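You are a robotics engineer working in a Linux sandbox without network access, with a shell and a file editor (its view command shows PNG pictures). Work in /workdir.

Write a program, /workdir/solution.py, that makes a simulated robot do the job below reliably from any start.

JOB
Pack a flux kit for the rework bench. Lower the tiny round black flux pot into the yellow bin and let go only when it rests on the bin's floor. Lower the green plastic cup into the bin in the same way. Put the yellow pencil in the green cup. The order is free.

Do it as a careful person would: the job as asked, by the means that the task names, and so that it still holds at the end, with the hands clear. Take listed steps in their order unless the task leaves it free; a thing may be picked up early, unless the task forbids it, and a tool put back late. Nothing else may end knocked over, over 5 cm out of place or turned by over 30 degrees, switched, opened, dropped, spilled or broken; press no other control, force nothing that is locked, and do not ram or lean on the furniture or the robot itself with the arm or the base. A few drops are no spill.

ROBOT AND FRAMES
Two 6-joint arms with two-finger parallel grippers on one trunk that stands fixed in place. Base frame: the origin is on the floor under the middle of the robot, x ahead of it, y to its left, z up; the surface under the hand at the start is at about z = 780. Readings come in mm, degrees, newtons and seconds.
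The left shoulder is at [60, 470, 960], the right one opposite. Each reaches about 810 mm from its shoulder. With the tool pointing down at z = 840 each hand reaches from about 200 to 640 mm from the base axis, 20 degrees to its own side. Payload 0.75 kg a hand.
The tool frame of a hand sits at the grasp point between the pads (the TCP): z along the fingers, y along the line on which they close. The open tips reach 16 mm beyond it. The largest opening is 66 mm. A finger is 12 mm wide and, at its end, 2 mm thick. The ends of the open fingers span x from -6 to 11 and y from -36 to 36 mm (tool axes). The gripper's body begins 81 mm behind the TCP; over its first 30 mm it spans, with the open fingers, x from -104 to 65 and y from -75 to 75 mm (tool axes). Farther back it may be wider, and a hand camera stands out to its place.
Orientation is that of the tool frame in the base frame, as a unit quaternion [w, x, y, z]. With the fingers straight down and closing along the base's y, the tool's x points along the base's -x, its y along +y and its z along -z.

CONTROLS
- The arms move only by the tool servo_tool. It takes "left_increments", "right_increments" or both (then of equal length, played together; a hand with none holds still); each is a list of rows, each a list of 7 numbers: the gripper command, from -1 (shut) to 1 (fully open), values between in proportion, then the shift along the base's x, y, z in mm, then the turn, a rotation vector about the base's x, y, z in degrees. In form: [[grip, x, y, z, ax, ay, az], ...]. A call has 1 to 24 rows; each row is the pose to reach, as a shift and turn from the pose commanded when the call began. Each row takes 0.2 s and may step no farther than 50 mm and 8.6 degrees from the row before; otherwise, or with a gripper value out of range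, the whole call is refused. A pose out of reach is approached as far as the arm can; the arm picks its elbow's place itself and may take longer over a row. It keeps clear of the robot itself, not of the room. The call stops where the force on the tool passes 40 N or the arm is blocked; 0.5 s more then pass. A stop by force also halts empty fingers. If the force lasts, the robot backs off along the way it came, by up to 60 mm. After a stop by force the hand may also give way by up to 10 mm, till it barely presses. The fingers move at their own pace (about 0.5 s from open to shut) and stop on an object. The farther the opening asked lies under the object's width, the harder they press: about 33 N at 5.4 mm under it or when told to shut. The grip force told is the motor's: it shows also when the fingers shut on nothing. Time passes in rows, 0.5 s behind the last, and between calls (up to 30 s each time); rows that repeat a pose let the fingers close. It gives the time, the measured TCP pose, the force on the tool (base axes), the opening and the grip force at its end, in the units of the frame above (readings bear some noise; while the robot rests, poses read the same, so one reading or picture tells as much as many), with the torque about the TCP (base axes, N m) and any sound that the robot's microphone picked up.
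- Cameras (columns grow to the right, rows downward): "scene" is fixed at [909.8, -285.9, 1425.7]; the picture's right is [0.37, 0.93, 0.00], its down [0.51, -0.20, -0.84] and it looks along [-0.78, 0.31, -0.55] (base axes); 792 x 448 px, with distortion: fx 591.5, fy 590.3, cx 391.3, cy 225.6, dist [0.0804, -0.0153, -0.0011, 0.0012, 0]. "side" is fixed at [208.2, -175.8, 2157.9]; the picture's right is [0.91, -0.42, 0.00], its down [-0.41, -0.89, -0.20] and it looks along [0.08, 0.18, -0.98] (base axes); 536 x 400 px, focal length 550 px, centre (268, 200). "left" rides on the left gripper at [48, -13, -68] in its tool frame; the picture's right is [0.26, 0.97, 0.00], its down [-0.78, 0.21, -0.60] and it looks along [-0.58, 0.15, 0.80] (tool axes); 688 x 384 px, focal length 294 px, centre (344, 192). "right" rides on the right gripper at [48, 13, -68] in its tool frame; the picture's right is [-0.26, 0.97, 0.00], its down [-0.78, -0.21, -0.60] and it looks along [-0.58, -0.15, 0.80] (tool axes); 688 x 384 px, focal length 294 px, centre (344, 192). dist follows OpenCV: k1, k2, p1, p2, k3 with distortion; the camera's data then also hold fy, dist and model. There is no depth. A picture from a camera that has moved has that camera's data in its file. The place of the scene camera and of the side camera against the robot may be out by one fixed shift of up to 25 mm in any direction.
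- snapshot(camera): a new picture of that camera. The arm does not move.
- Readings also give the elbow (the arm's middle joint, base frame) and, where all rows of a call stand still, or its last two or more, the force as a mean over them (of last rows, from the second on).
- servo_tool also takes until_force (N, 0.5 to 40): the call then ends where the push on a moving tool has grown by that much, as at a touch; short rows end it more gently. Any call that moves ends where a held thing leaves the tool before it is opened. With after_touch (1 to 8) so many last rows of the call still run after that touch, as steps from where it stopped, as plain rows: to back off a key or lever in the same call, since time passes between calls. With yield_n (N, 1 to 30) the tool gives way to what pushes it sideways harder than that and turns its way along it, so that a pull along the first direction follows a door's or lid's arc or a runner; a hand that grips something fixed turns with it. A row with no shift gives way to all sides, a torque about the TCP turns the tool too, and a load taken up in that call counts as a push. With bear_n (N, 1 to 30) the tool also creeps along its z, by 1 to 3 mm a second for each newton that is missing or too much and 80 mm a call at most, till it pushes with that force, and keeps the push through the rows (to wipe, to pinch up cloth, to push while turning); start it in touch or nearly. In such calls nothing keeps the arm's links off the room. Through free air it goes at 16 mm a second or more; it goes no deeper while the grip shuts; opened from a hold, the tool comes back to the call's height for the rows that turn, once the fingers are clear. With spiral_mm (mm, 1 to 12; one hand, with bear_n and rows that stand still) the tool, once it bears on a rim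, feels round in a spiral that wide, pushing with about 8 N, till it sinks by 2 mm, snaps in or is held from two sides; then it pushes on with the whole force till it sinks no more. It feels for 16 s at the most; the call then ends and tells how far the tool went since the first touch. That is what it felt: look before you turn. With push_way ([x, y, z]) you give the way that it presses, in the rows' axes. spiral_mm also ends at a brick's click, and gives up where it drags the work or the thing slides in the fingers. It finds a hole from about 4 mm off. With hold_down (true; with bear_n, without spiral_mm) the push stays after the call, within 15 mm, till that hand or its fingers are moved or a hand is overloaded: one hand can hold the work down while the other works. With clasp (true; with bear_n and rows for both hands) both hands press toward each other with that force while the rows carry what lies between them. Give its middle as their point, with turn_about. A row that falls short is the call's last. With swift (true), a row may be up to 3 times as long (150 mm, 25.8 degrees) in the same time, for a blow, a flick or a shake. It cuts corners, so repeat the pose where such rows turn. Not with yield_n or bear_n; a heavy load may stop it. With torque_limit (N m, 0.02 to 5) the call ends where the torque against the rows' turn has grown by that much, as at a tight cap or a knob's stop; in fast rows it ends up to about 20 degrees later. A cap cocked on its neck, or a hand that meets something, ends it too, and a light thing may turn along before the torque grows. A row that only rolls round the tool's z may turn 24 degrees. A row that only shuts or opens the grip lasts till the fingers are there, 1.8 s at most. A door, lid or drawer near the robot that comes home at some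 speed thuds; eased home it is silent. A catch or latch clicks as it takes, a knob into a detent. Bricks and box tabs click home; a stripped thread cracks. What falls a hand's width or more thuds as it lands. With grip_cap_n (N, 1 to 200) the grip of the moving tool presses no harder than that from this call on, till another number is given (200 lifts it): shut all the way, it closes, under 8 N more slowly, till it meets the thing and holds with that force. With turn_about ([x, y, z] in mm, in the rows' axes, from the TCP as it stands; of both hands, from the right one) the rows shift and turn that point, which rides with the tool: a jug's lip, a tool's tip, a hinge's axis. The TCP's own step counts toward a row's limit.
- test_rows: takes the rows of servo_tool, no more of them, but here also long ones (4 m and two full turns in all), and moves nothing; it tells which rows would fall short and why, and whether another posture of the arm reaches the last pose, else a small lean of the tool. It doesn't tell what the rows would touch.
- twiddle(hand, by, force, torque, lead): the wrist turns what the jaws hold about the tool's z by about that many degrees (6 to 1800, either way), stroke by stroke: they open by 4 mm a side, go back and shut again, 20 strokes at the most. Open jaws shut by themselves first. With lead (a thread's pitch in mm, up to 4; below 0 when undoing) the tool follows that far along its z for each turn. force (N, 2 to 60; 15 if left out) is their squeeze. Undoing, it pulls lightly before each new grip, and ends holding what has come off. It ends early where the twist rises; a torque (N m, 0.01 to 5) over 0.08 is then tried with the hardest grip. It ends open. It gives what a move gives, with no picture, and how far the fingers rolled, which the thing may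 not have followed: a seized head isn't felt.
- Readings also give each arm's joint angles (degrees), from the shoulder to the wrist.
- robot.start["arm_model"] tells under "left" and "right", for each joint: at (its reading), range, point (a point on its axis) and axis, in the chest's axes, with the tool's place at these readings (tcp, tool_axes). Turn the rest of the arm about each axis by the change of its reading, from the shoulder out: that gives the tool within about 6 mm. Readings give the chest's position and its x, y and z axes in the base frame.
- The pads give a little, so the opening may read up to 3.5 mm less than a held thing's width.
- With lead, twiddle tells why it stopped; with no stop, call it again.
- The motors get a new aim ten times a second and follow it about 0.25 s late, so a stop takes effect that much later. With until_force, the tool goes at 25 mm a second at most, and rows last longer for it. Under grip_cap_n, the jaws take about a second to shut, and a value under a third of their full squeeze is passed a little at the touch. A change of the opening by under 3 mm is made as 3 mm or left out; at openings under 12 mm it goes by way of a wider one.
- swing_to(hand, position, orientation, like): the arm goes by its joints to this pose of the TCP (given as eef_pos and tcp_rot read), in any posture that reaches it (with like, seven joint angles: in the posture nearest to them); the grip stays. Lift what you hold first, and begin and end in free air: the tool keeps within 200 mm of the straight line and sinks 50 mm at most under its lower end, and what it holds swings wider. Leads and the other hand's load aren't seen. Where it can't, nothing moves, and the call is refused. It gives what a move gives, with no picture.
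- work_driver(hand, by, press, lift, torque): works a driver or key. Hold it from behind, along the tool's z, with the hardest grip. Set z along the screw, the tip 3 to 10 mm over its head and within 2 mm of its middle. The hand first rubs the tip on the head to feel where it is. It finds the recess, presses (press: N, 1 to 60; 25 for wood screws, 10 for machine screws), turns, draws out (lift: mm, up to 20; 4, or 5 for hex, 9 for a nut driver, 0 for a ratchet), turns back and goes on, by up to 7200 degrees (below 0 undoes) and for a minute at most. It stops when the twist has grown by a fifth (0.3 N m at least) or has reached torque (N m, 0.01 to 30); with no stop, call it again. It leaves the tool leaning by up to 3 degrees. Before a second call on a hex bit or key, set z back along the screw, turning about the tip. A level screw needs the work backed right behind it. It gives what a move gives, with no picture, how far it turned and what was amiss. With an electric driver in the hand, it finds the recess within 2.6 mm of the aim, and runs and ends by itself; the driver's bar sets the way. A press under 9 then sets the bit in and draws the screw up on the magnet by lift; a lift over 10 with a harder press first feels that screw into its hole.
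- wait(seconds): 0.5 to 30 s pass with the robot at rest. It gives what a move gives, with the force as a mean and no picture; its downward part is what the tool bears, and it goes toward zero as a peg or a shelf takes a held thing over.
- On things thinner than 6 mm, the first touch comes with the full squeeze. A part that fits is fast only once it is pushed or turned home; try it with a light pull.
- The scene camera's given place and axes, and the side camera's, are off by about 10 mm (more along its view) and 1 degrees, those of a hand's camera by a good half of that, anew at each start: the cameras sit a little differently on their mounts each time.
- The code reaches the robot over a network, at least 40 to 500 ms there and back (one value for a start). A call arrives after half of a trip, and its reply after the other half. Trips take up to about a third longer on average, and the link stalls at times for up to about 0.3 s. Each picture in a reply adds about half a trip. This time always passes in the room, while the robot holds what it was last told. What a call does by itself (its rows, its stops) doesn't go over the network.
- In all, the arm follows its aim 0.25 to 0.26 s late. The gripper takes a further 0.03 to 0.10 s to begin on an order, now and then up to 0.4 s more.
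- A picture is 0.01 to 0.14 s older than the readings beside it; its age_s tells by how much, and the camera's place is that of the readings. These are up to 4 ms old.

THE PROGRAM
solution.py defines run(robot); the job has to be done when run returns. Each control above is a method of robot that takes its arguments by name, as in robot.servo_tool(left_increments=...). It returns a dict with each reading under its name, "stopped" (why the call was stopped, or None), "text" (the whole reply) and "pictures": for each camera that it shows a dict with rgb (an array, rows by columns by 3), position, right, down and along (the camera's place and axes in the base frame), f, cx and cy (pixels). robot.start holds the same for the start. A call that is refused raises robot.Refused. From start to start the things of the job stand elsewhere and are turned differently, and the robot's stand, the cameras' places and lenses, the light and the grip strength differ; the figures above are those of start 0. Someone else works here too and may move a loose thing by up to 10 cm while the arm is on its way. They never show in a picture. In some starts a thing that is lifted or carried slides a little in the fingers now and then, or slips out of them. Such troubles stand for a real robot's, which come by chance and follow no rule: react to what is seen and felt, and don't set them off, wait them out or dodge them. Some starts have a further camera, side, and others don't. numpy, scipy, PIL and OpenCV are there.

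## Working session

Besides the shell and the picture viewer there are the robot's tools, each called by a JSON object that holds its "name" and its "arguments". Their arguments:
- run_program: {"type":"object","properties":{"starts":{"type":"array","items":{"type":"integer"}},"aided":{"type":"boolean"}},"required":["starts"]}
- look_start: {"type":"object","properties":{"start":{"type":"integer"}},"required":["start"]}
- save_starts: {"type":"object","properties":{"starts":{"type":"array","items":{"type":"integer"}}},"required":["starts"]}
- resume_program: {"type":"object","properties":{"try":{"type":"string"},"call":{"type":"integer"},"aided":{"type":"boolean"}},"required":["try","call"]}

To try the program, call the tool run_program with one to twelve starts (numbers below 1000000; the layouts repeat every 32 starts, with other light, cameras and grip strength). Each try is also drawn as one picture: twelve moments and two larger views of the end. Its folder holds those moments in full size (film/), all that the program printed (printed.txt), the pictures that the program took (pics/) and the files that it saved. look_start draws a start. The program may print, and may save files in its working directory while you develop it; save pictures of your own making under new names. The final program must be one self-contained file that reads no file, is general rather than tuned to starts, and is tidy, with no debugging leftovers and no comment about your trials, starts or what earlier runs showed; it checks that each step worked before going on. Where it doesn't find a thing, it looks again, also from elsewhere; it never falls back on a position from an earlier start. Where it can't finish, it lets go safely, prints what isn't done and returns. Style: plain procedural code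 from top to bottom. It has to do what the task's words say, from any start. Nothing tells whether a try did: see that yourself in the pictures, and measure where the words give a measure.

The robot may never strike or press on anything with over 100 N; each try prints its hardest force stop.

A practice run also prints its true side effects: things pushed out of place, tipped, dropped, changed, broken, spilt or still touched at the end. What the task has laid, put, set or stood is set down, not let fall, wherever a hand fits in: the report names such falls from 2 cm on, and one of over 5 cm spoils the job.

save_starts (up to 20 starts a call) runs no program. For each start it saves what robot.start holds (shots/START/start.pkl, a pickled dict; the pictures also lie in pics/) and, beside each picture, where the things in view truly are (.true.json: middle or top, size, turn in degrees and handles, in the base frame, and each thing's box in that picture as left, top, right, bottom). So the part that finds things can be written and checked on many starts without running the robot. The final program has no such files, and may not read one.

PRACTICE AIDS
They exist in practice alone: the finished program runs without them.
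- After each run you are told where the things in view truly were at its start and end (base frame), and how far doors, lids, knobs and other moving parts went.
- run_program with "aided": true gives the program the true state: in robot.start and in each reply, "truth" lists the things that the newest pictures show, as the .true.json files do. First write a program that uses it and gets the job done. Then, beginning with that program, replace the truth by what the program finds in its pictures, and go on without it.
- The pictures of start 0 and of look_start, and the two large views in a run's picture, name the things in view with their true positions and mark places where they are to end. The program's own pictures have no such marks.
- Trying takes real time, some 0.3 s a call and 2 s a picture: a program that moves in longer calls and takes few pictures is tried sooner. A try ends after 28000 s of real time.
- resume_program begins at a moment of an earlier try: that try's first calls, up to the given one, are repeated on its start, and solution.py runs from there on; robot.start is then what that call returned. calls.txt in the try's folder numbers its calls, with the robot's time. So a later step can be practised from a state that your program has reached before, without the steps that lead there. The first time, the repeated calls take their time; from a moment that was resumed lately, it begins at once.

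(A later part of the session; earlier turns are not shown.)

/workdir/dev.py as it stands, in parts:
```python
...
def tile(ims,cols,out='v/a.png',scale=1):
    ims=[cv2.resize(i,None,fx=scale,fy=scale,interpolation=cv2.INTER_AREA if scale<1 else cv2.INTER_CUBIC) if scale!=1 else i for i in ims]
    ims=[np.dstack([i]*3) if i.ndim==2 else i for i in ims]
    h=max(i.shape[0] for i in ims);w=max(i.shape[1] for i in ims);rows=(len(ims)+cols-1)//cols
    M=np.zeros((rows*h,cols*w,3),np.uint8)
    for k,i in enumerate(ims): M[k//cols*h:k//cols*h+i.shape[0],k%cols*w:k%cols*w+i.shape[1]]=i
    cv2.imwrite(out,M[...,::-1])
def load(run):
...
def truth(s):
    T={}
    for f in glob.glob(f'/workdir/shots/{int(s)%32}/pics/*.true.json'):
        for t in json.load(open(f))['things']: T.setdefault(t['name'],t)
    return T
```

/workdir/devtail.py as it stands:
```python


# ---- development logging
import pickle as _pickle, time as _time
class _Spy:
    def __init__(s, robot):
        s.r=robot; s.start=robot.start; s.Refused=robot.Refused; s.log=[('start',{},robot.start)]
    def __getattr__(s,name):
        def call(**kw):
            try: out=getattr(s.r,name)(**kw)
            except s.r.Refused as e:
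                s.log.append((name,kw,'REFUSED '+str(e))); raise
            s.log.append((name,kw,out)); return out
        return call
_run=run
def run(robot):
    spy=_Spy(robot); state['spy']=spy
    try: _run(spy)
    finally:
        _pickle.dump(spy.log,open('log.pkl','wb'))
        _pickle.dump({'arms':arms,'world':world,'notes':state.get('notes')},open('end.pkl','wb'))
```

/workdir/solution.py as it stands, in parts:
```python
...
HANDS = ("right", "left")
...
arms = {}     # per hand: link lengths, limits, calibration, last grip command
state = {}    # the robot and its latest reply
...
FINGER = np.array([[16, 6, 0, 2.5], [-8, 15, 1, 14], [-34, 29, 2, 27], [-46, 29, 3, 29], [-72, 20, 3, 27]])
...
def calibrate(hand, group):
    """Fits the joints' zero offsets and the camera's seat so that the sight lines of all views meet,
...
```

{"name": "run_program", "arguments": {"starts": [0,1,2,5,6,9,12,14,16,18]}}

```text
start 0: the program ran to its end; ended at 101 s after 57 calls; force stops 0; side effects: none; picture: runs/006_start0/film.png
truly, at the start (base frame, mm): flux pot middle [332.0, -262.0, 789.0], turned -106.0 degrees; parts bin middle [364.0, -55.0, 843.0], turned 159.0 degrees; plastic cup middle [385.0, 213.0, 833.0], turned 149.0 degrees; pencil middle [253.0, 332.0, 784.0], turned -85.0 degrees; test jig power switch middle [545.0, 441.0, 827.0], slid to 0.0 (shut 0.0, open 12.0); test jig erase button middle [584.0, 391.0, 821.0], slid to -0.0 (shut 0.0, open 2.0); test jig test button middle [584.0, 435.0, 821.0], slid to -0.0 (shut 0.0, open 2.0); build list middle [560.0, 43.0, 780.0], its own corners [[518.0, 155.0, 780.0], [489.0, -53.0, 780.0], [603.0, -69.0, 780.0], [632.0, 139.0, 780.0]], 100% lying open; glue box middle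 [320.0, -368.0, 789.0], turned -90.0 degrees; test jig flash button middle [584.0, 479.0, 821.0], slid to -0.0 (shut 0.0, open 2.0); wristwatch middle [671.0, 148.0, 802.0], turned -90.0 degrees; test jig middle [615.0, 435.0, 809.0], turned -90.0 degrees
truly, at the end (base frame, mm): flux pot middle [332.0, -262.0, 789.0], turned -106.0 degrees; parts bin middle [364.0, -55.0, 843.0], turned 159.0 degrees; plastic cup middle [385.0, 213.0, 833.0], turned 149.0 degrees; pencil middle [253.0, 332.0, 784.0], turned -85.0 degrees; glue box middle [320.0, -368.0, 789.0], turned -90.0 degrees; test jig power switch middle [545.0, 441.0, 827.0], slid to 0.0 (shut 0.0, open 12.0); smudged case back middle [530.0, -518.0, 785.0], turned -90.0 degrees; case back middle [530.0, -470.0, 785.0], turned -90.0 degrees
truly, parts that move: test jig power switch slides from 0 (shut) to 12 (open) mm: 0 at the start, 0 to 0 on the way, 0 at the end; test jig erase button slides from 0 (shut) to 2 (open) mm: -0 at the start, -0 to -0 on the way, -0 at the end; test jig test button slides from 0 (shut) to 2 (open) mm: -0 at the start, -0 to -0 on the way, -0 at the end; test jig flash button slides from 0 (shut) to 2 (open) mm: -0 at the start, -0 to -0 on the way, -0 at the end; top gift box lid turns from 0 (shut) to 150 (open) degrees: -0 at the start, -0 to -0 on the way, -0 at the end; bottom gift box lid turns from 0 (shut) to 150 (open) degrees: -0 at the start, -0 to -0 on the way, -0 at the end; test jig clamp turns from 0 (shut) to 100 (open) degrees: -0 at the start, -0 to -0 on the way, -0 at the end; third part of the stud strap turns from -40 (shut) to 40 (open) degrees: 0.1 at the start, 0.1 to 0.1 on the way, 0.1 at the end

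start 1: the program ran to its end; ended at 76 s after 57 calls; force stops 0; side effects: none; picture: runs/006_start1/film.png
truly, at the start (base frame, mm): flux pot middle [505.0, -410.0, 789.0], turned 106.0 degrees; parts bin middle [372.0, -121.0, 843.0], turned -140.0 degrees; plastic cup middle [389.0, 97.0, 833.0], turned 180.0 degrees; pencil middle [355.0, 288.0, 784.0], turned -123.0 degrees; glue box middle [370.0, -418.0, 789.0], turned -90.0 degrees
truly, at the end (base frame, mm): flux pot middle [505.0, -410.0, 789.0], turned 106.0 degrees; parts bin middle [372.0, -121.0, 843.0], turned -140.0 degrees; plastic cup middle [389.0, 97.0, 833.0], turned 180.0 degrees; pencil middle [355.0, 288.0, 784.0], turned -123.0 degrees; glue box middle [370.0, -418.0, 789.0], turned -90.0 degrees
truly, parts that move: top gift box lid turns from 0 (shut) to 150 (open) degrees: -0 at the start, -0 to -0 on the way, -0 at the end; middle gift box lid turns from 0 (shut) to 150 (open) degrees: -0 at the start, -0 to -0 on the way, -0 at the end; bottom gift box lid turns from 0 (shut) to 150 (open) degrees: -0 at the start, -0 to -0 on the way, -0 at the end; test jig power switch slides from 0 (shut) to 12 (open) mm: 0 at the start, 0 to 0 on the way, 0 at the end; test jig test button slides from 0 (shut) to 2 (open) mm: -0 at the start, -0 to -0 on the way, -0 at the end; test jig erase button slides from 0 (shut) to 2 (open) mm: -0 at the start, -0 to -0 on the way, -0 at the end; test jig flash button slides from 0 (shut) to 2 (open) mm: -0 at the start, -0 to -0 on the way, -0 at the end; test jig clamp turns from 0 (shut) to 100 (open) degrees: -0 at the start, -0 to -0 on the way, -0 at the end

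start 2: the program ran to its end; ended at 81 s after 57 calls; force stops 0; side effects: none; picture: runs/006_start2/film.png
truly, at the start (base frame, mm): flux pot middle [331.0, -246.0, 789.0], turned 135.0 degrees; parts bin middle [366.0, -83.0, 843.0], turned 107.0 degrees; plastic cup middle [406.0, 77.0, 833.0], turned -1.0 degrees; pencil middle [378.0, 248.0, 784.0], turned -94.0 degrees; glue box middle [370.0, -418.0, 789.0], turned -90.0 degrees
truly, at the end (base frame, mm): flux pot middle [331.0, -246.0, 789.0], turned 135.0 degrees; parts bin middle [366.0, -83.0, 843.0], turned 107.0 degrees; plastic cup middle [406.0, 77.0, 833.0], turned -1.0 degrees; pencil middle [378.0, 248.0, 784.0], turned -94.0 degrees; glue box middle [370.0, -418.0, 789.0], turned -90.0 degrees
truly, parts that move: top gift box lid turns from 0 (shut) to 150 (open) degrees: -0 at the start, -0 to -0 on the way, -0 at the end; bottom gift box lid turns from 0 (shut) to 150 (open) degrees: -0 at the start, -0 to -0 on the way, -0 at the end; test jig power switch slides from 0 (shut) to 12 (open) mm: 0 at the start, 0 to 0 on the way, 0 at the end; test jig test button slides from 0 (shut) to 2 (open) mm: -0 at the start, -0 to -0 on the way, -0 at the end; test jig erase button slides from 0 (shut) to 2 (open) mm: -0 at the start, -0 to -0 on the way, -0 at the end; test jig flash button slides from 0 (shut) to 2 (open) mm: -0 at the start, -0 to -0 on the way, -0 at the end; test jig clamp turns from 0 (shut) to 100 (open) degrees: -0 at the start, -0 to -0 on the way, -0 at the end; charger power switch slides from 0 (shut) to 12 (open) mm: 0 at the start, 0 to 0 on the way, 0 at the end
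right (400, -130, 1030, -35, 12, 12) None [-2.9 -4.4 19.5]

start 5: the program ran to its end; ended at 79 s after 57 calls; force stops 0; side effects: none; picture: runs/006_start5/film.png
truly, at the start (base frame, mm): flux pot middle [456.0, -379.0, 789.0], turned -22.0 degrees; parts bin middle [355.0, -133.0, 843.0], turned -173.0 degrees; plastic cup middle [350.0, 90.0, 833.0], turned -20.0 degrees; pencil middle [256.0, 325.0, 784.0], turned 137.0 degrees; glue box middle [320.0, -418.0, 789.0], turned -90.0 degrees; build list middle [560.0, -7.0, 780.0], its own corners [[518.0, 105.0, 780.0], [489.0, -103.0, 780.0], [603.0, -119.0, 780.0], [632.0, 89.0, 780.0]], 100% lying open; antistatic brush middle [569.0, -325.0, 786.0], turned 0.0 degrees; top gift box lid middle [732.0, -195.0, 945.0], turned to -0.0 degrees (shut 0.0, open 150.0); circuit board middle [540.0, -400.0, 790.0], turned -90.0 degrees; open watch head middle [540.0, -400.0, 789.0], turned -90.0 degrees
truly, at the end (base frame, mm): flux pot middle [456.0, -379.0, 789.0], turned -22.0 degrees; parts bin middle [355.0, -133.0, 843.0], turned -173.0 degrees; plastic cup middle [350.0, 90.0, 833.0], turned -20.0 degrees; pencil middle [256.0, 325.0, 784.0], turned 137.0 degrees; glue box middle [320.0, -418.0, 789.0], turned -90.0 degrees; smudged case back middle [530.0, -568.0, 785.0], turned -90.0 degrees; case back middle [530.0, -520.0, 785.0], turned -90.0 degrees
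truly, parts that move: top gift box lid turns from 0 (shut) to 150 (open) degrees: -0 at the start, -0 to -0 on the way, -0 at the end; middle gift box lid turns from 0 (shut) to 150 (open) degrees: -0 at the start, -0 to -0 on the way, -0 at the end; bottom gift box lid turns from 0 (shut) to 150 (open) degrees: -0 at the start, -0 to -0 on the way, -0 at the end; first part of the holed strap turns from -40 (shut) to 40 (open) degrees: 0.3 at the start, 0.3 to 0.3 on the way, 0.3 at the end; charger power switch slides from 0 (shut) to 12 (open) mm: 0 at the start, 0 to 0 on the way, 0 at the end; test jig power switch slides from 0 (shut) to 12 (open) mm: 0 at the start, 0 to 0 on the way, 0 at the end; test jig test button slides from 0 (shut) to 2 (open) mm: -0 at the start, -0 to -0 on the way, -0 at the end; test jig erase button slides from 0 (shut) to 2 (open) mm: -0 at the start, -0 to -0 on the way, -0 at the end
right (400, -130, 1030, -35, 12, 12) None [-4.1 -2.8 20.5]

start 6: the program ran to its end; ended at 82 s after 57 calls; force stops 0; side effects: none; picture: runs/006_start6/film.png
truly, at the start (base frame, mm): flux pot middle [313.0, -256.0, 789.0], turned -45.0 degrees; parts bin middle [304.0, -102.0, 843.0], turned -1.0 degrees; plastic cup middle [292.0, 91.0, 833.0], turned 44.0 degrees; pencil middle [250.0, 331.0, 784.0], turned 112.0 degrees; build list middle [560.0, -57.0, 780.0], its own corners [[518.0, 55.0, 780.0], [489.0, -153.0, 780.0], [603.0, -169.0, 780.0], [632.0, 39.0, 780.0]], 100% lying open; test jig power switch middle [545.0, 341.0, 827.0], slid to 0.0 (shut 0.0, open 12.0); test jig erase button middle [584.0, 291.0, 821.0], slid to -0.0 (shut 0.0, open 2.0)
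truly, at the end (base frame, mm): flux pot middle [313.0, -256.0, 789.0], turned -45.0 degrees; parts bin middle [304.0, -102.0, 843.0], turned -1.0 degrees; plastic cup middle [292.0, 91.0, 833.0], turned 44.0 degrees; pencil middle [250.0, 331.0, 784.0], turned 112.0 degrees; glue box middle [320.0, -468.0, 789.0], turned -90.0 degrees; charger power switch middle [537.0, 649.0, 817.0], slid to 0.0 (shut 0.0, open 12.0); case back middle [530.0, -570.0, 785.0], turned -90.0 degrees; smudged case back middle [530.0, -618.0, 785.0], turned -90.0 degrees; circuit board middle [535.0, -505.0, 790.0], turned -55.0 degrees; open watch head middle [535.0, -505.0, 789.0], turned -90.0 degrees
truly, parts that move: test jig power switch slides from 0 (shut) to 12 (open) mm: 0 at the start, 0 to 0 on the way, 0 at the end; test jig erase button slides from 0 (shut) to 2 (open) mm: -0 at the start, -0 to -0 on the way, -0 at the end; charger power switch slides from 0 (shut) to 12 (open) mm: 0 at the start, 0 to 0 on the way, 0 at the end; top gift box lid turns from 0 (shut) to 150 (open) degrees: -0 at the start, -0 to -0 on the way, -0 at the end; bottom gift box lid turns from 0 (shut) to 150 (open) degrees: -0 at the start, -0 to -0 on the way, -0 at the end; first part of the holed strap turns from -40 (shut) to 40 (open) degrees: 0.3 at the start, 0.3 to 0.3 on the way, 0.3 at the end; first part of the stud strap turns from -40 (shut) to 40 (open) degrees: -0.3 at the start, -0.3 to -0.3 on the way, -0.3 at the end; middle gift box lid turns from 0 (shut) to 150 (open) degrees: -0 at the start, -0 to -0 on the way, -0 at the end

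start 9: the program ran to its end; ended at 98 s after 57 calls; force stops 0; side effects: none; picture: runs/006_start9/film.png
truly, at the start (base frame, mm): flux pot middle [336.0, -320.0, 789.0], turned -13.0 degrees; parts bin middle [372.0, -111.0, 843.0], turned 19.0 degrees; plastic cup middle [464.0, 248.0, 833.0], turned 65.0 degrees; pencil middle [321.0, 217.0, 784.0], turned -108.0 degrees; test jig power switch middle [595.0, 391.0, 827.0], slid to 0.0 (shut 0.0, open 12.0)
truly, at the end (base frame, mm): flux pot middle [336.0, -320.0, 789.0], turned -13.0 degrees; parts bin middle [372.0, -111.0, 843.0], turned 19.0 degrees; plastic cup middle [464.0, 248.0, 833.0], turned 65.0 degrees; pencil middle [321.0, 217.0, 784.0], turned -108.0 degrees; glue box middle [370.0, -418.0, 789.0], turned -90.0 degrees
truly, parts that move: test jig power switch slides from 0 (shut) to 12 (open) mm: 0 at the start, 0 to 0 on the way, 0 at the end; top gift box lid turns from 0 (shut) to 150 (open) degrees: -0 at the start, -0 to -0 on the way, -0 at the end; middle gift box lid turns from 0 (shut) to 150 (open) degrees: -0 at the start, -0 to -0 on the way, -0 at the end; bottom gift box lid turns from 0 (shut) to 150 (open) degrees: -0 at the start, -0 to -0 on the way, -0 at the end; test jig test button slides from 0 (shut) to 2 (open) mm: -0 at the start, -0 to -0 on the way, -0 at the end; test jig erase button slides from 0 (shut) to 2 (open) mm: -0 at the start, -0 to -0 on the way, -0 at the end; test jig clamp turns from 0 (shut) to 100 (open) degrees: -0 at the start, -0 to -0 on the way, -0 at the end; test jig flash button slides from 0 (shut) to 2 (open) mm: -0 at the start, -0 to -0 on the way, -0 at the end

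start 12: the program ran to its end; ended at 82 s after 57 calls; force stops 0; side effects: none; picture: runs/006_start12/film.png
truly, at the start (base frame, mm): flux pot middle [320.0, -328.0, 789.0], turned -160.0 degrees; parts bin middle [365.0, -145.0, 843.0], turned 90.0 degrees; plastic cup middle [444.0, 151.0, 833.0], turned 106.0 degrees; pencil middle [386.0, 266.0, 784.0], turned -168.0 degrees
truly, at the end (base frame, mm): flux pot middle [320.0, -328.0, 789.0], turned -160.0 degrees; parts bin middle [365.0, -145.0, 843.0], turned 90.0 degrees; plastic cup middle [444.0, 151.0, 833.0], turned 106.0 degrees; pencil middle [386.0, 266.0, 784.0], turned -168.0 degrees; glue box middle [370.0, -418.0, 789.0], turned -90.0 degrees
truly, parts that move: top gift box lid turns from 0 (shut) to 150 (open) degrees: -0 at the start, -0 to -0 on the way, -0 at the end; middle gift box lid turns from 0 (shut) to 150 (open) degrees: -0 at the start, -0 to -0 on the way, -0 at the end; bottom gift box lid turns from 0 (shut) to 150 (open) degrees: -0 at the start, -0 to -0 on the way, -0 at the end; test jig power switch slides from 0 (shut) to 12 (open) mm: 0 at the start, 0 to 0 on the way, 0 at the end; test jig test button slides from 0 (shut) to 2 (open) mm: -0 at the start, -0 to -0 on the way, -0 at the end; test jig erase button slides from 0 (shut) to 2 (open) mm: -0 at the start, -0 to -0 on the way, -0 at the end; test jig flash button slides from 0 (shut) to 2 (open) mm: -0 at the start, -0 to -0 on the way, -0 at the end; test jig clamp turns from 0 (shut) to 100 (open) degrees: -0 at the start, -0 to -0 on the way, -0 at the end

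start 14: the program ran to its end; ended at 101 s after 57 calls; force stops 0; side effects: none; picture: runs/006_start14/film.png
truly, at the start (base frame, mm): flux pot middle [458.0, -173.0, 789.0], turned 33.0 degrees; parts bin middle [366.0, -17.0, 843.0], turned -93.0 degrees; plastic cup middle [392.0, 157.0, 833.0], turned -68.0 degrees; pencil middle [420.0, 385.0, 784.0], turned 99.0 degrees; test jig power switch middle [595.0, 391.0, 827.0], slid to 0.0 (shut 0.0, open 12.0); test jig erase button middle [634.0, 341.0, 821.0], slid to -0.0 (shut 0.0, open 2.0); test jig test button middle [634.0, 385.0, 821.0], slid to -0.0 (shut 0.0, open 2.0); test jig flash button middle [634.0, 429.0, 821.0], slid to -0.0 (shut 0.0, open 2.0)
truly, at the end (base frame, mm): flux pot middle [458.0, -173.0, 789.0], turned 33.0 degrees; parts bin middle [366.0, -17.0, 843.0], turned -93.0 degrees; plastic cup middle [392.0, 157.0, 833.0], turned -68.0 degrees; pencil middle [420.0, 385.0, 784.0], turned 99.0 degrees; glue box middle [370.0, -418.0, 789.0], turned -90.0 degrees
truly, parts that move: test jig power switch slides from 0 (shut) to 12 (open) mm: 0 at the start, 0 to 0 on the way, 0 at the end; test jig erase button slides from 0 (shut) to 2 (open) mm: -0 at the start, -0 to -0 on the way, -0 at the end; test jig test button slides from 0 (shut) to 2 (open) mm: -0 at the start, -0 to -0 on the way, -0 at the end; test jig flash button slides from 0 (shut) to 2 (open) mm: -0 at the start, -0 to -0 on the way, -0 at the end; top gift box lid turns from 0 (shut) to 150 (open) degrees: -0 at the start, -0 to -0 on the way, -0 at the end; middle gift box lid turns from 0 (shut) to 150 (open) degrees: -0 at the start, -0 to -0 on the way, -0 at the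 end; bottom gift box lid turns from 0 (shut) to 150 (open) degrees: -0 at the start, -0 to -0 on the way, -0 at the end; test jig clamp turns from 0 (shut) to 100 (open) degrees: -0 at the start, -0 to -0 on the way, -0 at the end

start 16: the program ran to its end; ended at 91 s after 57 calls; force stops 0; side effects: none; picture: runs/006_start16/film.png
truly, at the start (base frame, mm): flux pot middle [312.0, -285.0, 789.0], turned 177.0 degrees; parts bin middle [414.0, 4.0, 843.0], turned -2.0 degrees; plastic cup middle [311.0, 192.0, 833.0], turned -64.0 degrees; pencil middle [399.0, 229.0, 784.0], turned 121.0 degrees; test jig power switch middle [595.0, 441.0, 827.0], slid to 0.0 (shut 0.0, open 12.0); test jig erase button middle [634.0, 391.0, 821.0], slid to -0.0 (shut 0.0, open 2.0); glue box middle [370.0, -368.0, 789.0], turned -90.0 degrees; test jig test button middle [634.0, 435.0, 821.0], slid to -0.0 (shut 0.0, open 2.0); build list middle [610.0, 43.0, 780.0], its own corners [[568.0, 155.0, 780.0], [539.0, -53.0, 780.0], [653.0, -69.0, 780.0], [682.0, 139.0, 780.0]], 100% lying open
truly, at the end (base frame, mm): flux pot middle [312.0, -285.0, 789.0], turned 177.0 degrees; parts bin middle [414.0, 4.0, 843.0], turned -2.0 degrees; plastic cup middle [311.0, 192.0, 833.0], turned -64.0 degrees; pencil middle [399.0, 229.0, 784.0], turned 121.0 degrees; glue box middle [370.0, -368.0, 789.0], turned -90.0 degrees
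truly, parts that move: test jig power switch slides from 0 (shut) to 12 (open) mm: 0 at the start, 0 to 0 on the way, 0 at the end; test jig erase button slides from 0 (shut) to 2 (open) mm: -0 at the start, -0 to -0 on the way, -0 at the end; test jig test button slides from 0 (shut) to 2 (open) mm: -0 at the start, -0 to -0 on the way, -0 at the end; top gift box lid turns from 0 (shut) to 150 (open) degrees: -0 at the start, -0 to -0 on the way, -0 at the end; bottom gift box lid turns from 0 (shut) to 150 (open) degrees: -0 at the start, -0 to -0 on the way, -0 at the end; test jig flash button slides from 0 (shut) to 2 (open) mm: -0 at the start, -0 to -0 on the way, -0 at the end; test jig clamp turns from 0 (shut) to 100 (open) degrees: -0 at the start, -0 to -0 on the way, -0 at the end; first part of the stud strap turns from -40 (shut) to 40 (open) degrees: -0.3 at the start, -0.3 to -0.3 on the way, -0.3 at the end

start 18: the program ran to its end; ended at 95 s after 57 calls; force stops 0; side effects: none; picture: runs/006_start18/film.png
truly, at the start (base frame, mm): flux pot middle [508.0, -249.0, 789.0], turned 160.0 degrees; parts bin middle [439.0, -76.0, 843.0], turned -176.0 degrees; plastic cup middle [399.0, 235.0, 833.0], turned 17.0 degrees; pencil middle [549.0, 168.0, 784.0], turned -121.0 degrees
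truly, at the end (base frame, mm): flux pot middle [508.0, -249.0, 789.0], turned 160.0 degrees; parts bin middle [439.0, -76.0, 843.0], turned -176.0 degrees; plastic cup middle [399.0, 235.0, 833.0], turned 17.0 degrees; pencil middle [549.0, 168.0, 784.0], turned -121.0 degrees; glue box middle [420.0, -418.0, 789.0], turned -90.0 degrees
truly, parts that move: top gift box lid turns from 0 (shut) to 150 (open) degrees: -0 at the start, -0 to -0 on the way, -0 at the end; middle gift box lid turns from 0 (shut) to 150 (open) degrees: -0 at the start, -0 to -0 on the way, -0 at the end; test jig power switch slides from 0 (shut) to 12 (open) mm: 0 at the start, 0 to 0 on the way, 0 at the end; test jig test button slides from 0 (shut) to 2 (open) mm: -0 at the start, -0 to -0 on the way, -0 at the end; test jig erase button slides from 0 (shut) to 2 (open) mm: -0 at the start, -0 to -0 on the way, -0 at the end; test jig flash button slides from 0 (shut) to 2 (open) mm: -0 at the start, -0 to -0 on the way, -0 at the end; test jig clamp turns from 0 (shut) to 100 (open) degrees: -0 at the start, -0 to -0 on the way, -0 at the end; second part of the stud strap turns from -40 (shut) to 40 (open) degrees: -0.1 at the start, -0.1 to -0.1 on the way, -0.1 at the end
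```

```bash
cd /workdir
cat > t4.py <<'E'
from dev import *
out={}
for s in (0,1,2,5,6,9,12,14,16,18):
    load(f'runs/006_start{s}')
    for h in HANDS:
        g=[v for v in views if v['hand']==h];t=time.time();n=calibrate(h,g);print(s,h,n,*state['debug'][:3],round(state['debug'][3],2),round(time.time()-t,1))
        out[s,h]=(arms[h]['offsets'],arms[h]['mount'])
pickle.dump(out,open('cal0.pkl','wb'))
E
python3 t4.py
```

```text
0 right 290 [-0.11 -0.07  4.47  0.56  2.76  0.   -0.05 -0.    3.34 -0.92 -8.68 -0.01] 510 85 0.54 10.2
0 left 418 [-0.13  0.17  1.45 -1.05  1.48  0.24  0.28  0.18 -1.43 -3.69  2.25 -0.05] 637 216 0.35 8.3
1 right 193 [ 0.06 -0.1  -0.77  0.66  2.28 -0.32  0.07  0.1   1.27 -4.99  3.34  0.  ] 354 46 0.69 8.1
1 left 411 [-0.04 -0.22  1.46 -0.78 -5.62  0.07  0.39  0.44 -4.05 -1.78 -3.95  0.02] 546 203 0.29 6.9
2 right 352 [ 0.04  0.04  1.92 -1.26  2.37 -0.04  0.24  0.25 -3.06 -3.5   1.08 -0.03] 428 189 0.2 6.6
2 left 224 [-0.03  0.03  1.06 -0.83  0.41 -0.01 -0.03 -0.02 -2.15  1.17 -2.2  -0.01] 447 63 0.91 8.6
5 right 243 [-0.15  0.18 -2.53  3.73  2.68 -0.05 -0.12 -0.02 -1.02  7.08 -4.12  0.  ] 463 43 0.84 16.8
5 left 449 [-0.11 -0.03  0.83 -0.81  1.91  0.27 -0.37 -0.27 -6.67 -3.06 -0.83  0.  ] 719 218 0.36 12.4
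6 right 320 [-0.03  0.5  -0.76 -2.5   1.95 -0.16 -0.73 -0.52  3.64  0.59  5.16 -0.02] 645 109 1.08 11.1
6 left 305 [-0.12 -0.19 -2.2   1.47 -1.75  0.1  -0.41 -0.25 -2.82  2.04 -2.2   0.01] 499 57 0.49 9.8
9 right 210 [-0.2  -0.13  2.69  2.49  5.23 -0.18  0.14  0.19  4.19  3.79 -2.55 -0.01] 426 45 1.06 12.6
9 left 334 [-0.04 -0.07  2.28  0.68 -3.26  0.07  0.13  0.16  1.17 -1.54  4.41 -0.01] 565 134 0.47 8.8
12 right 156 [ 0.14 -0.12  0.93 -3.28 -1.23  0.36 -0.1  -0.08 -2.74 -4.57 -0.14  0.01] 413 39 9.28 10.2
12 left 295 [ -0.05  -0.02  -0.57  -3.37  -1.75  -0.16   0.23   0.19   3.44  -2.61 -14.42  -0.02] 586 96 0.97 7.7
14 right 310 [ -0.21  -0.16   4.75  -1.04  -1.86  -0.17   0.06   0.02  -2.5   -4.1  -14.41  -0.01] 437 82 0.38 9.5
14 left 411 [-0.06 -0.07  1.31  0.83  1.05 -0.   -0.1  -0.07 -4.84 -8.26  6.51  0.02] 524 204 0.23 6.9
16 right 459 [-0.02 -0.27  1.13 -1.33  1.28  0.32  0.07  0.08  0.63 -0.95 -4.59  0.01] 600 141 0.24 9.7
16 left 293 [ 0.1  -0.18 -2.38 -0.66  0.51 -0.   -0.04 -0.04  0.83  2.53 -0.81 -0.01] 479 78 0.53 11.2
18 right 238 [-0.11 -0.24  3.14  1.4   3.07 -0.4  -0.23 -0.08 -2.89  0.37 -4.58 -0.02] 351 101 0.33 7.2
18 left 127 [ 0.12 -0.12  0.71  0.09 -0.72  0.48  0.07  0.11 -6.36 -7.2   3.1   0.02] 343 36 5.13 11.4
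```

```bash
cd /workdir; cat > t5.py <<'E'
from dev import *
ims=[]
for s in (1,5,12,14,16,18):
    load(f'runs/006_start{s}')
    for h in HANDS:
        g=np.array([v['rgb'][...,0] for v in views if v['hand']==h]).astype(float)
        ims.append(np.clip(np.percentile(g,65,axis=0)*1.5,0,255).astype(np.uint8)[60:290,120:570])
tile(ims,4)
E
python3 t5.py
```

```text
(no output)
```

View /workdir/v/a.png

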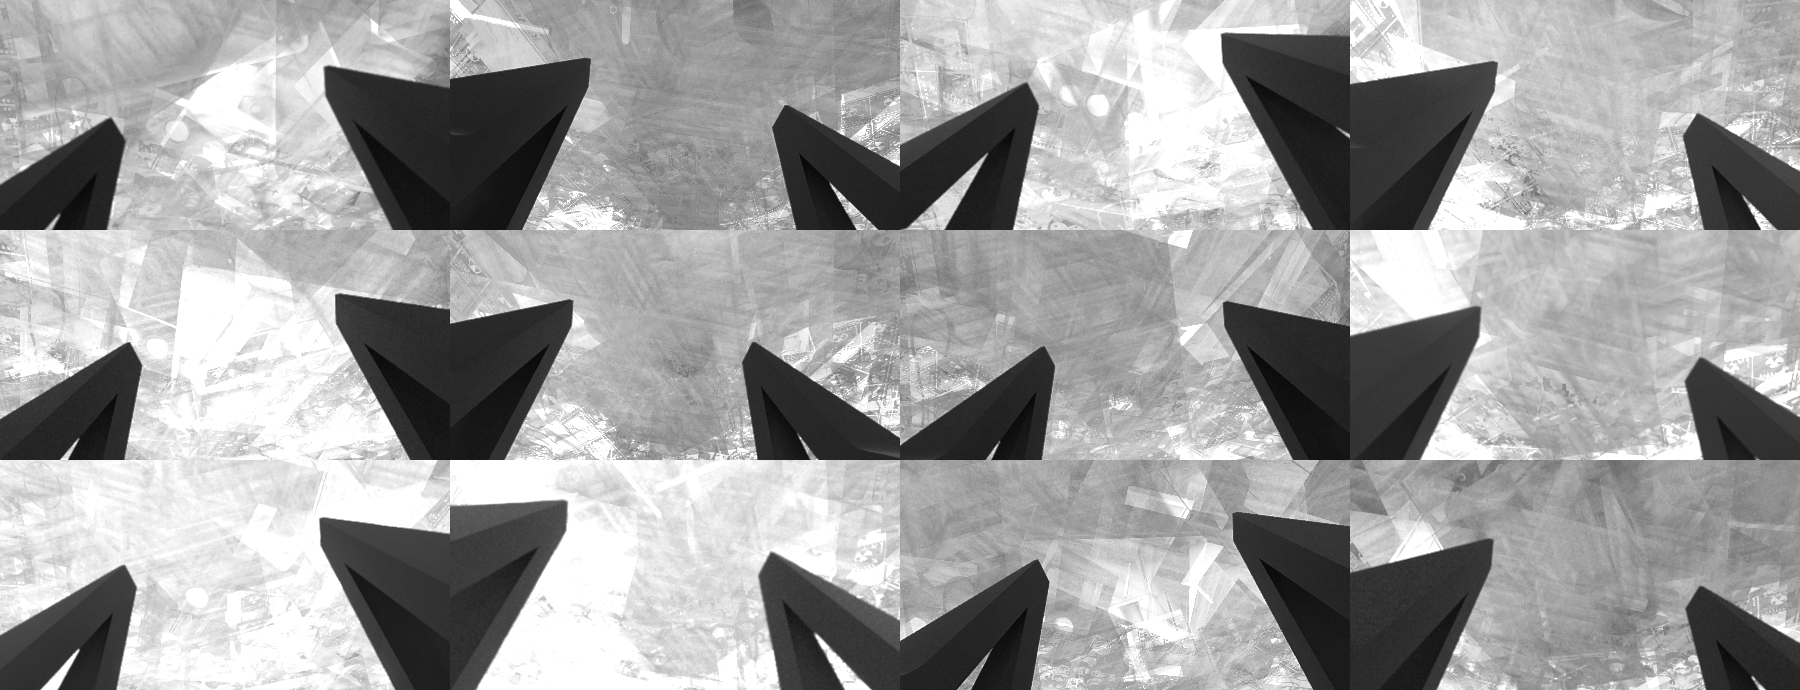

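```bash
cd /workdir && ls && wc -l src/*.py && cat src/a_core.py
```

```text
ba.py
ba2.py
cal0.pkl
camerr.py
dev.py
devtail.py
fit1.py
fit2.py
geo.py
head.py
kin.py
lag.py
mont.py
pics
runs
shots
show.py
solution.py
src
start0
summ.py
t1.py
t2.py
t3.py
t4.py
t5.py
v
  112 src/a_core.py
  127 src/b_cam.py
   58 src/c_move.py
  297 total
"""Pack a flux kit: flux pot and green cup into the yellow bin, pencil into the cup.

Units are mm and degrees, in the base frame. A pose is a pair (rotation matrix, position).
"""
import itertools

import cv2
import numpy as np
from scipy.optimize import least_squares
from scipy.spatial.transform import Rotation

HANDS = ("right", "left")
JOINTS = [0, 1, 3, 4, 5, 6]          # the six real joints among the seven that are read
UP = np.array([0.0, 0.0, 1.0])
TABLE = 780.0
MAX_GAP = 66.0

arms = {}     # per hand: link lengths, limits, calibration, last grip command
state = {}    # the robot and its latest reply
views = []    # every hand-camera picture taken so far
world = {}    # where the things were last seen


# ---------------------------------------------------------------- kinematics

def turn(axis, degrees):
    """Rotation matrices about the x, y or z axis; degrees may be an array."""
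    vector = np.radians(np.asarray(degrees, float))[..., None] * np.eye(3)["xyz".index(axis)]
    return Rotation.from_rotvec(vector.reshape(-1, 3)).as_matrix().reshape(vector.shape + (3,))


def facing(yaw, pitch=0.0, roll=0.0):
    """Tool orientation: fingers down, leaning back by pitch about the closing line, turned by yaw."""
    return turn("z", yaw) @ turn("y", pitch) @ turn("x", roll) @ np.diag([-1.0, 1.0, -1.0])


def unit(vector):
    return vector / np.linalg.norm(vector, axis=-1, keepdims=True)


def heading(degrees):
    return turn("z", degrees)[..., 0]


def read_arm(start, hand):
    model = start["arm_model"][hand]
    point = np.array(model["point"])
    upper = point[3] - point[1]
    return {"sign": model["axis"][0][2],
            "shoulder": point[1] + np.round(start["chest position"]),
            "upper": np.linalg.norm(upper),
            "bend": np.degrees(np.arccos(unit(upper)[2])) - model["at"][1],
            "fore": np.linalg.norm(point[5] - point[3]),
            "hand": np.linalg.norm(model["tcp"] - point[5]),
            "limits": np.array(model["range"])[JOINTS],
            "offsets": np.zeros(6), "mount": np.zeros(6), "grip": 1.0}


def forward(hand, joints):
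    """Tool poses for joint angles."""
    arm, q = arms[hand], np.moveaxis(np.asarray(joints, float), -1, 0)
    plane = turn("z", arm["sign"] * q[0])
    upper = plane @ turn("y", q[1] + arm["bend"])
    fore = plane @ turn("y", q[1] + q[2] - 90)
    tool = fore @ turn("x", arm["sign"] * q[3]) @ turn("y", q[4]) @ turn("x", arm["sign"] * q[5]) @ turn("y", 90)
    return tool, (arm["shoulder"] + arm["upper"] * upper[..., 2] + arm["fore"] * fore[..., 0]
                  + arm["hand"] * tool[..., 2])


def inverse(hand, rotation, position):
    """Joint angles for tool poses, and the room left to the limits of joints and reach."""
    arm = arms[hand]
    wrist = position - arm["hand"] * rotation[..., 2] - arm["shoulder"]
    span, a, b = np.linalg.norm(wrist, axis=-1), arm["upper"], arm["fore"]
    azimuth = np.degrees(np.arctan2(wrist[..., 1], wrist[..., 0]))
    lean = np.degrees(np.arccos(wrist[..., 2] / span)
                      - np.arccos(np.clip((a * a + span ** 2 - b * b) / (2 * a * span), -1, 1)))
    fold = np.degrees(np.arccos(np.clip((span ** 2 - a * a - b * b) / (2 * a * b), -1, 1)))
    fore = turn("z", azimuth) @ turn("y", lean + fold - 90)
    m = np.swapaxes(fore, -1, -2) @ rotation @ turn("y", -90)
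    joints = np.stack([arm["sign"] * azimuth, lean - arm["bend"], fold + arm["bend"],
                       arm["sign"] * np.degrees(np.arctan2(m[..., 1, 0], -m[..., 2, 0])),
                       np.degrees(np.arccos(np.clip(m[..., 0, 0], -1, 1))),
                       arm["sign"] * np.degrees(np.arctan2(m[..., 0, 1], m[..., 0, 2]))], -1)
    read = joints - arm["offsets"]
    room = np.minimum(read - arm["limits"][:, 0], arm["limits"][:, 1] - read).min(-1)
    return joints, np.minimum.reduce([room, joints[..., 4] - 15, (a + b - span) / 2])


def corrected(hand, joints, rotation, position, offsets):
    """Poses reckoned from the motors, moved to where the joints' zero offsets truly put them."""
    told_rotation, told_position = forward(hand, joints)
    true_rotation, true_position = forward(hand, joints + offsets)
    change = true_rotation @ np.swapaxes(told_rotation, -1, -2)
    return change @ rotation, true_position + np.einsum("...ij,...j->...i", change, position - told_position)


def read_joints(hand):
    return np.array(state["reply"][hand + "_joint angles"])[JOINTS]


def read_pose(hand):
    w, x, y, z = state["reply"][hand + "_tcp_rot"]
    return Rotation.from_quat([x, y, z, w]).as_matrix(), np.array(state["reply"][hand + "_eef_pos"])


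def tool_pose(hand):
    return corrected(hand, read_joints(hand), *read_pose(hand), arms[hand]["offsets"])


def finger_gap(hand):
    return state["reply"][hand + "_finger_gap"]
```

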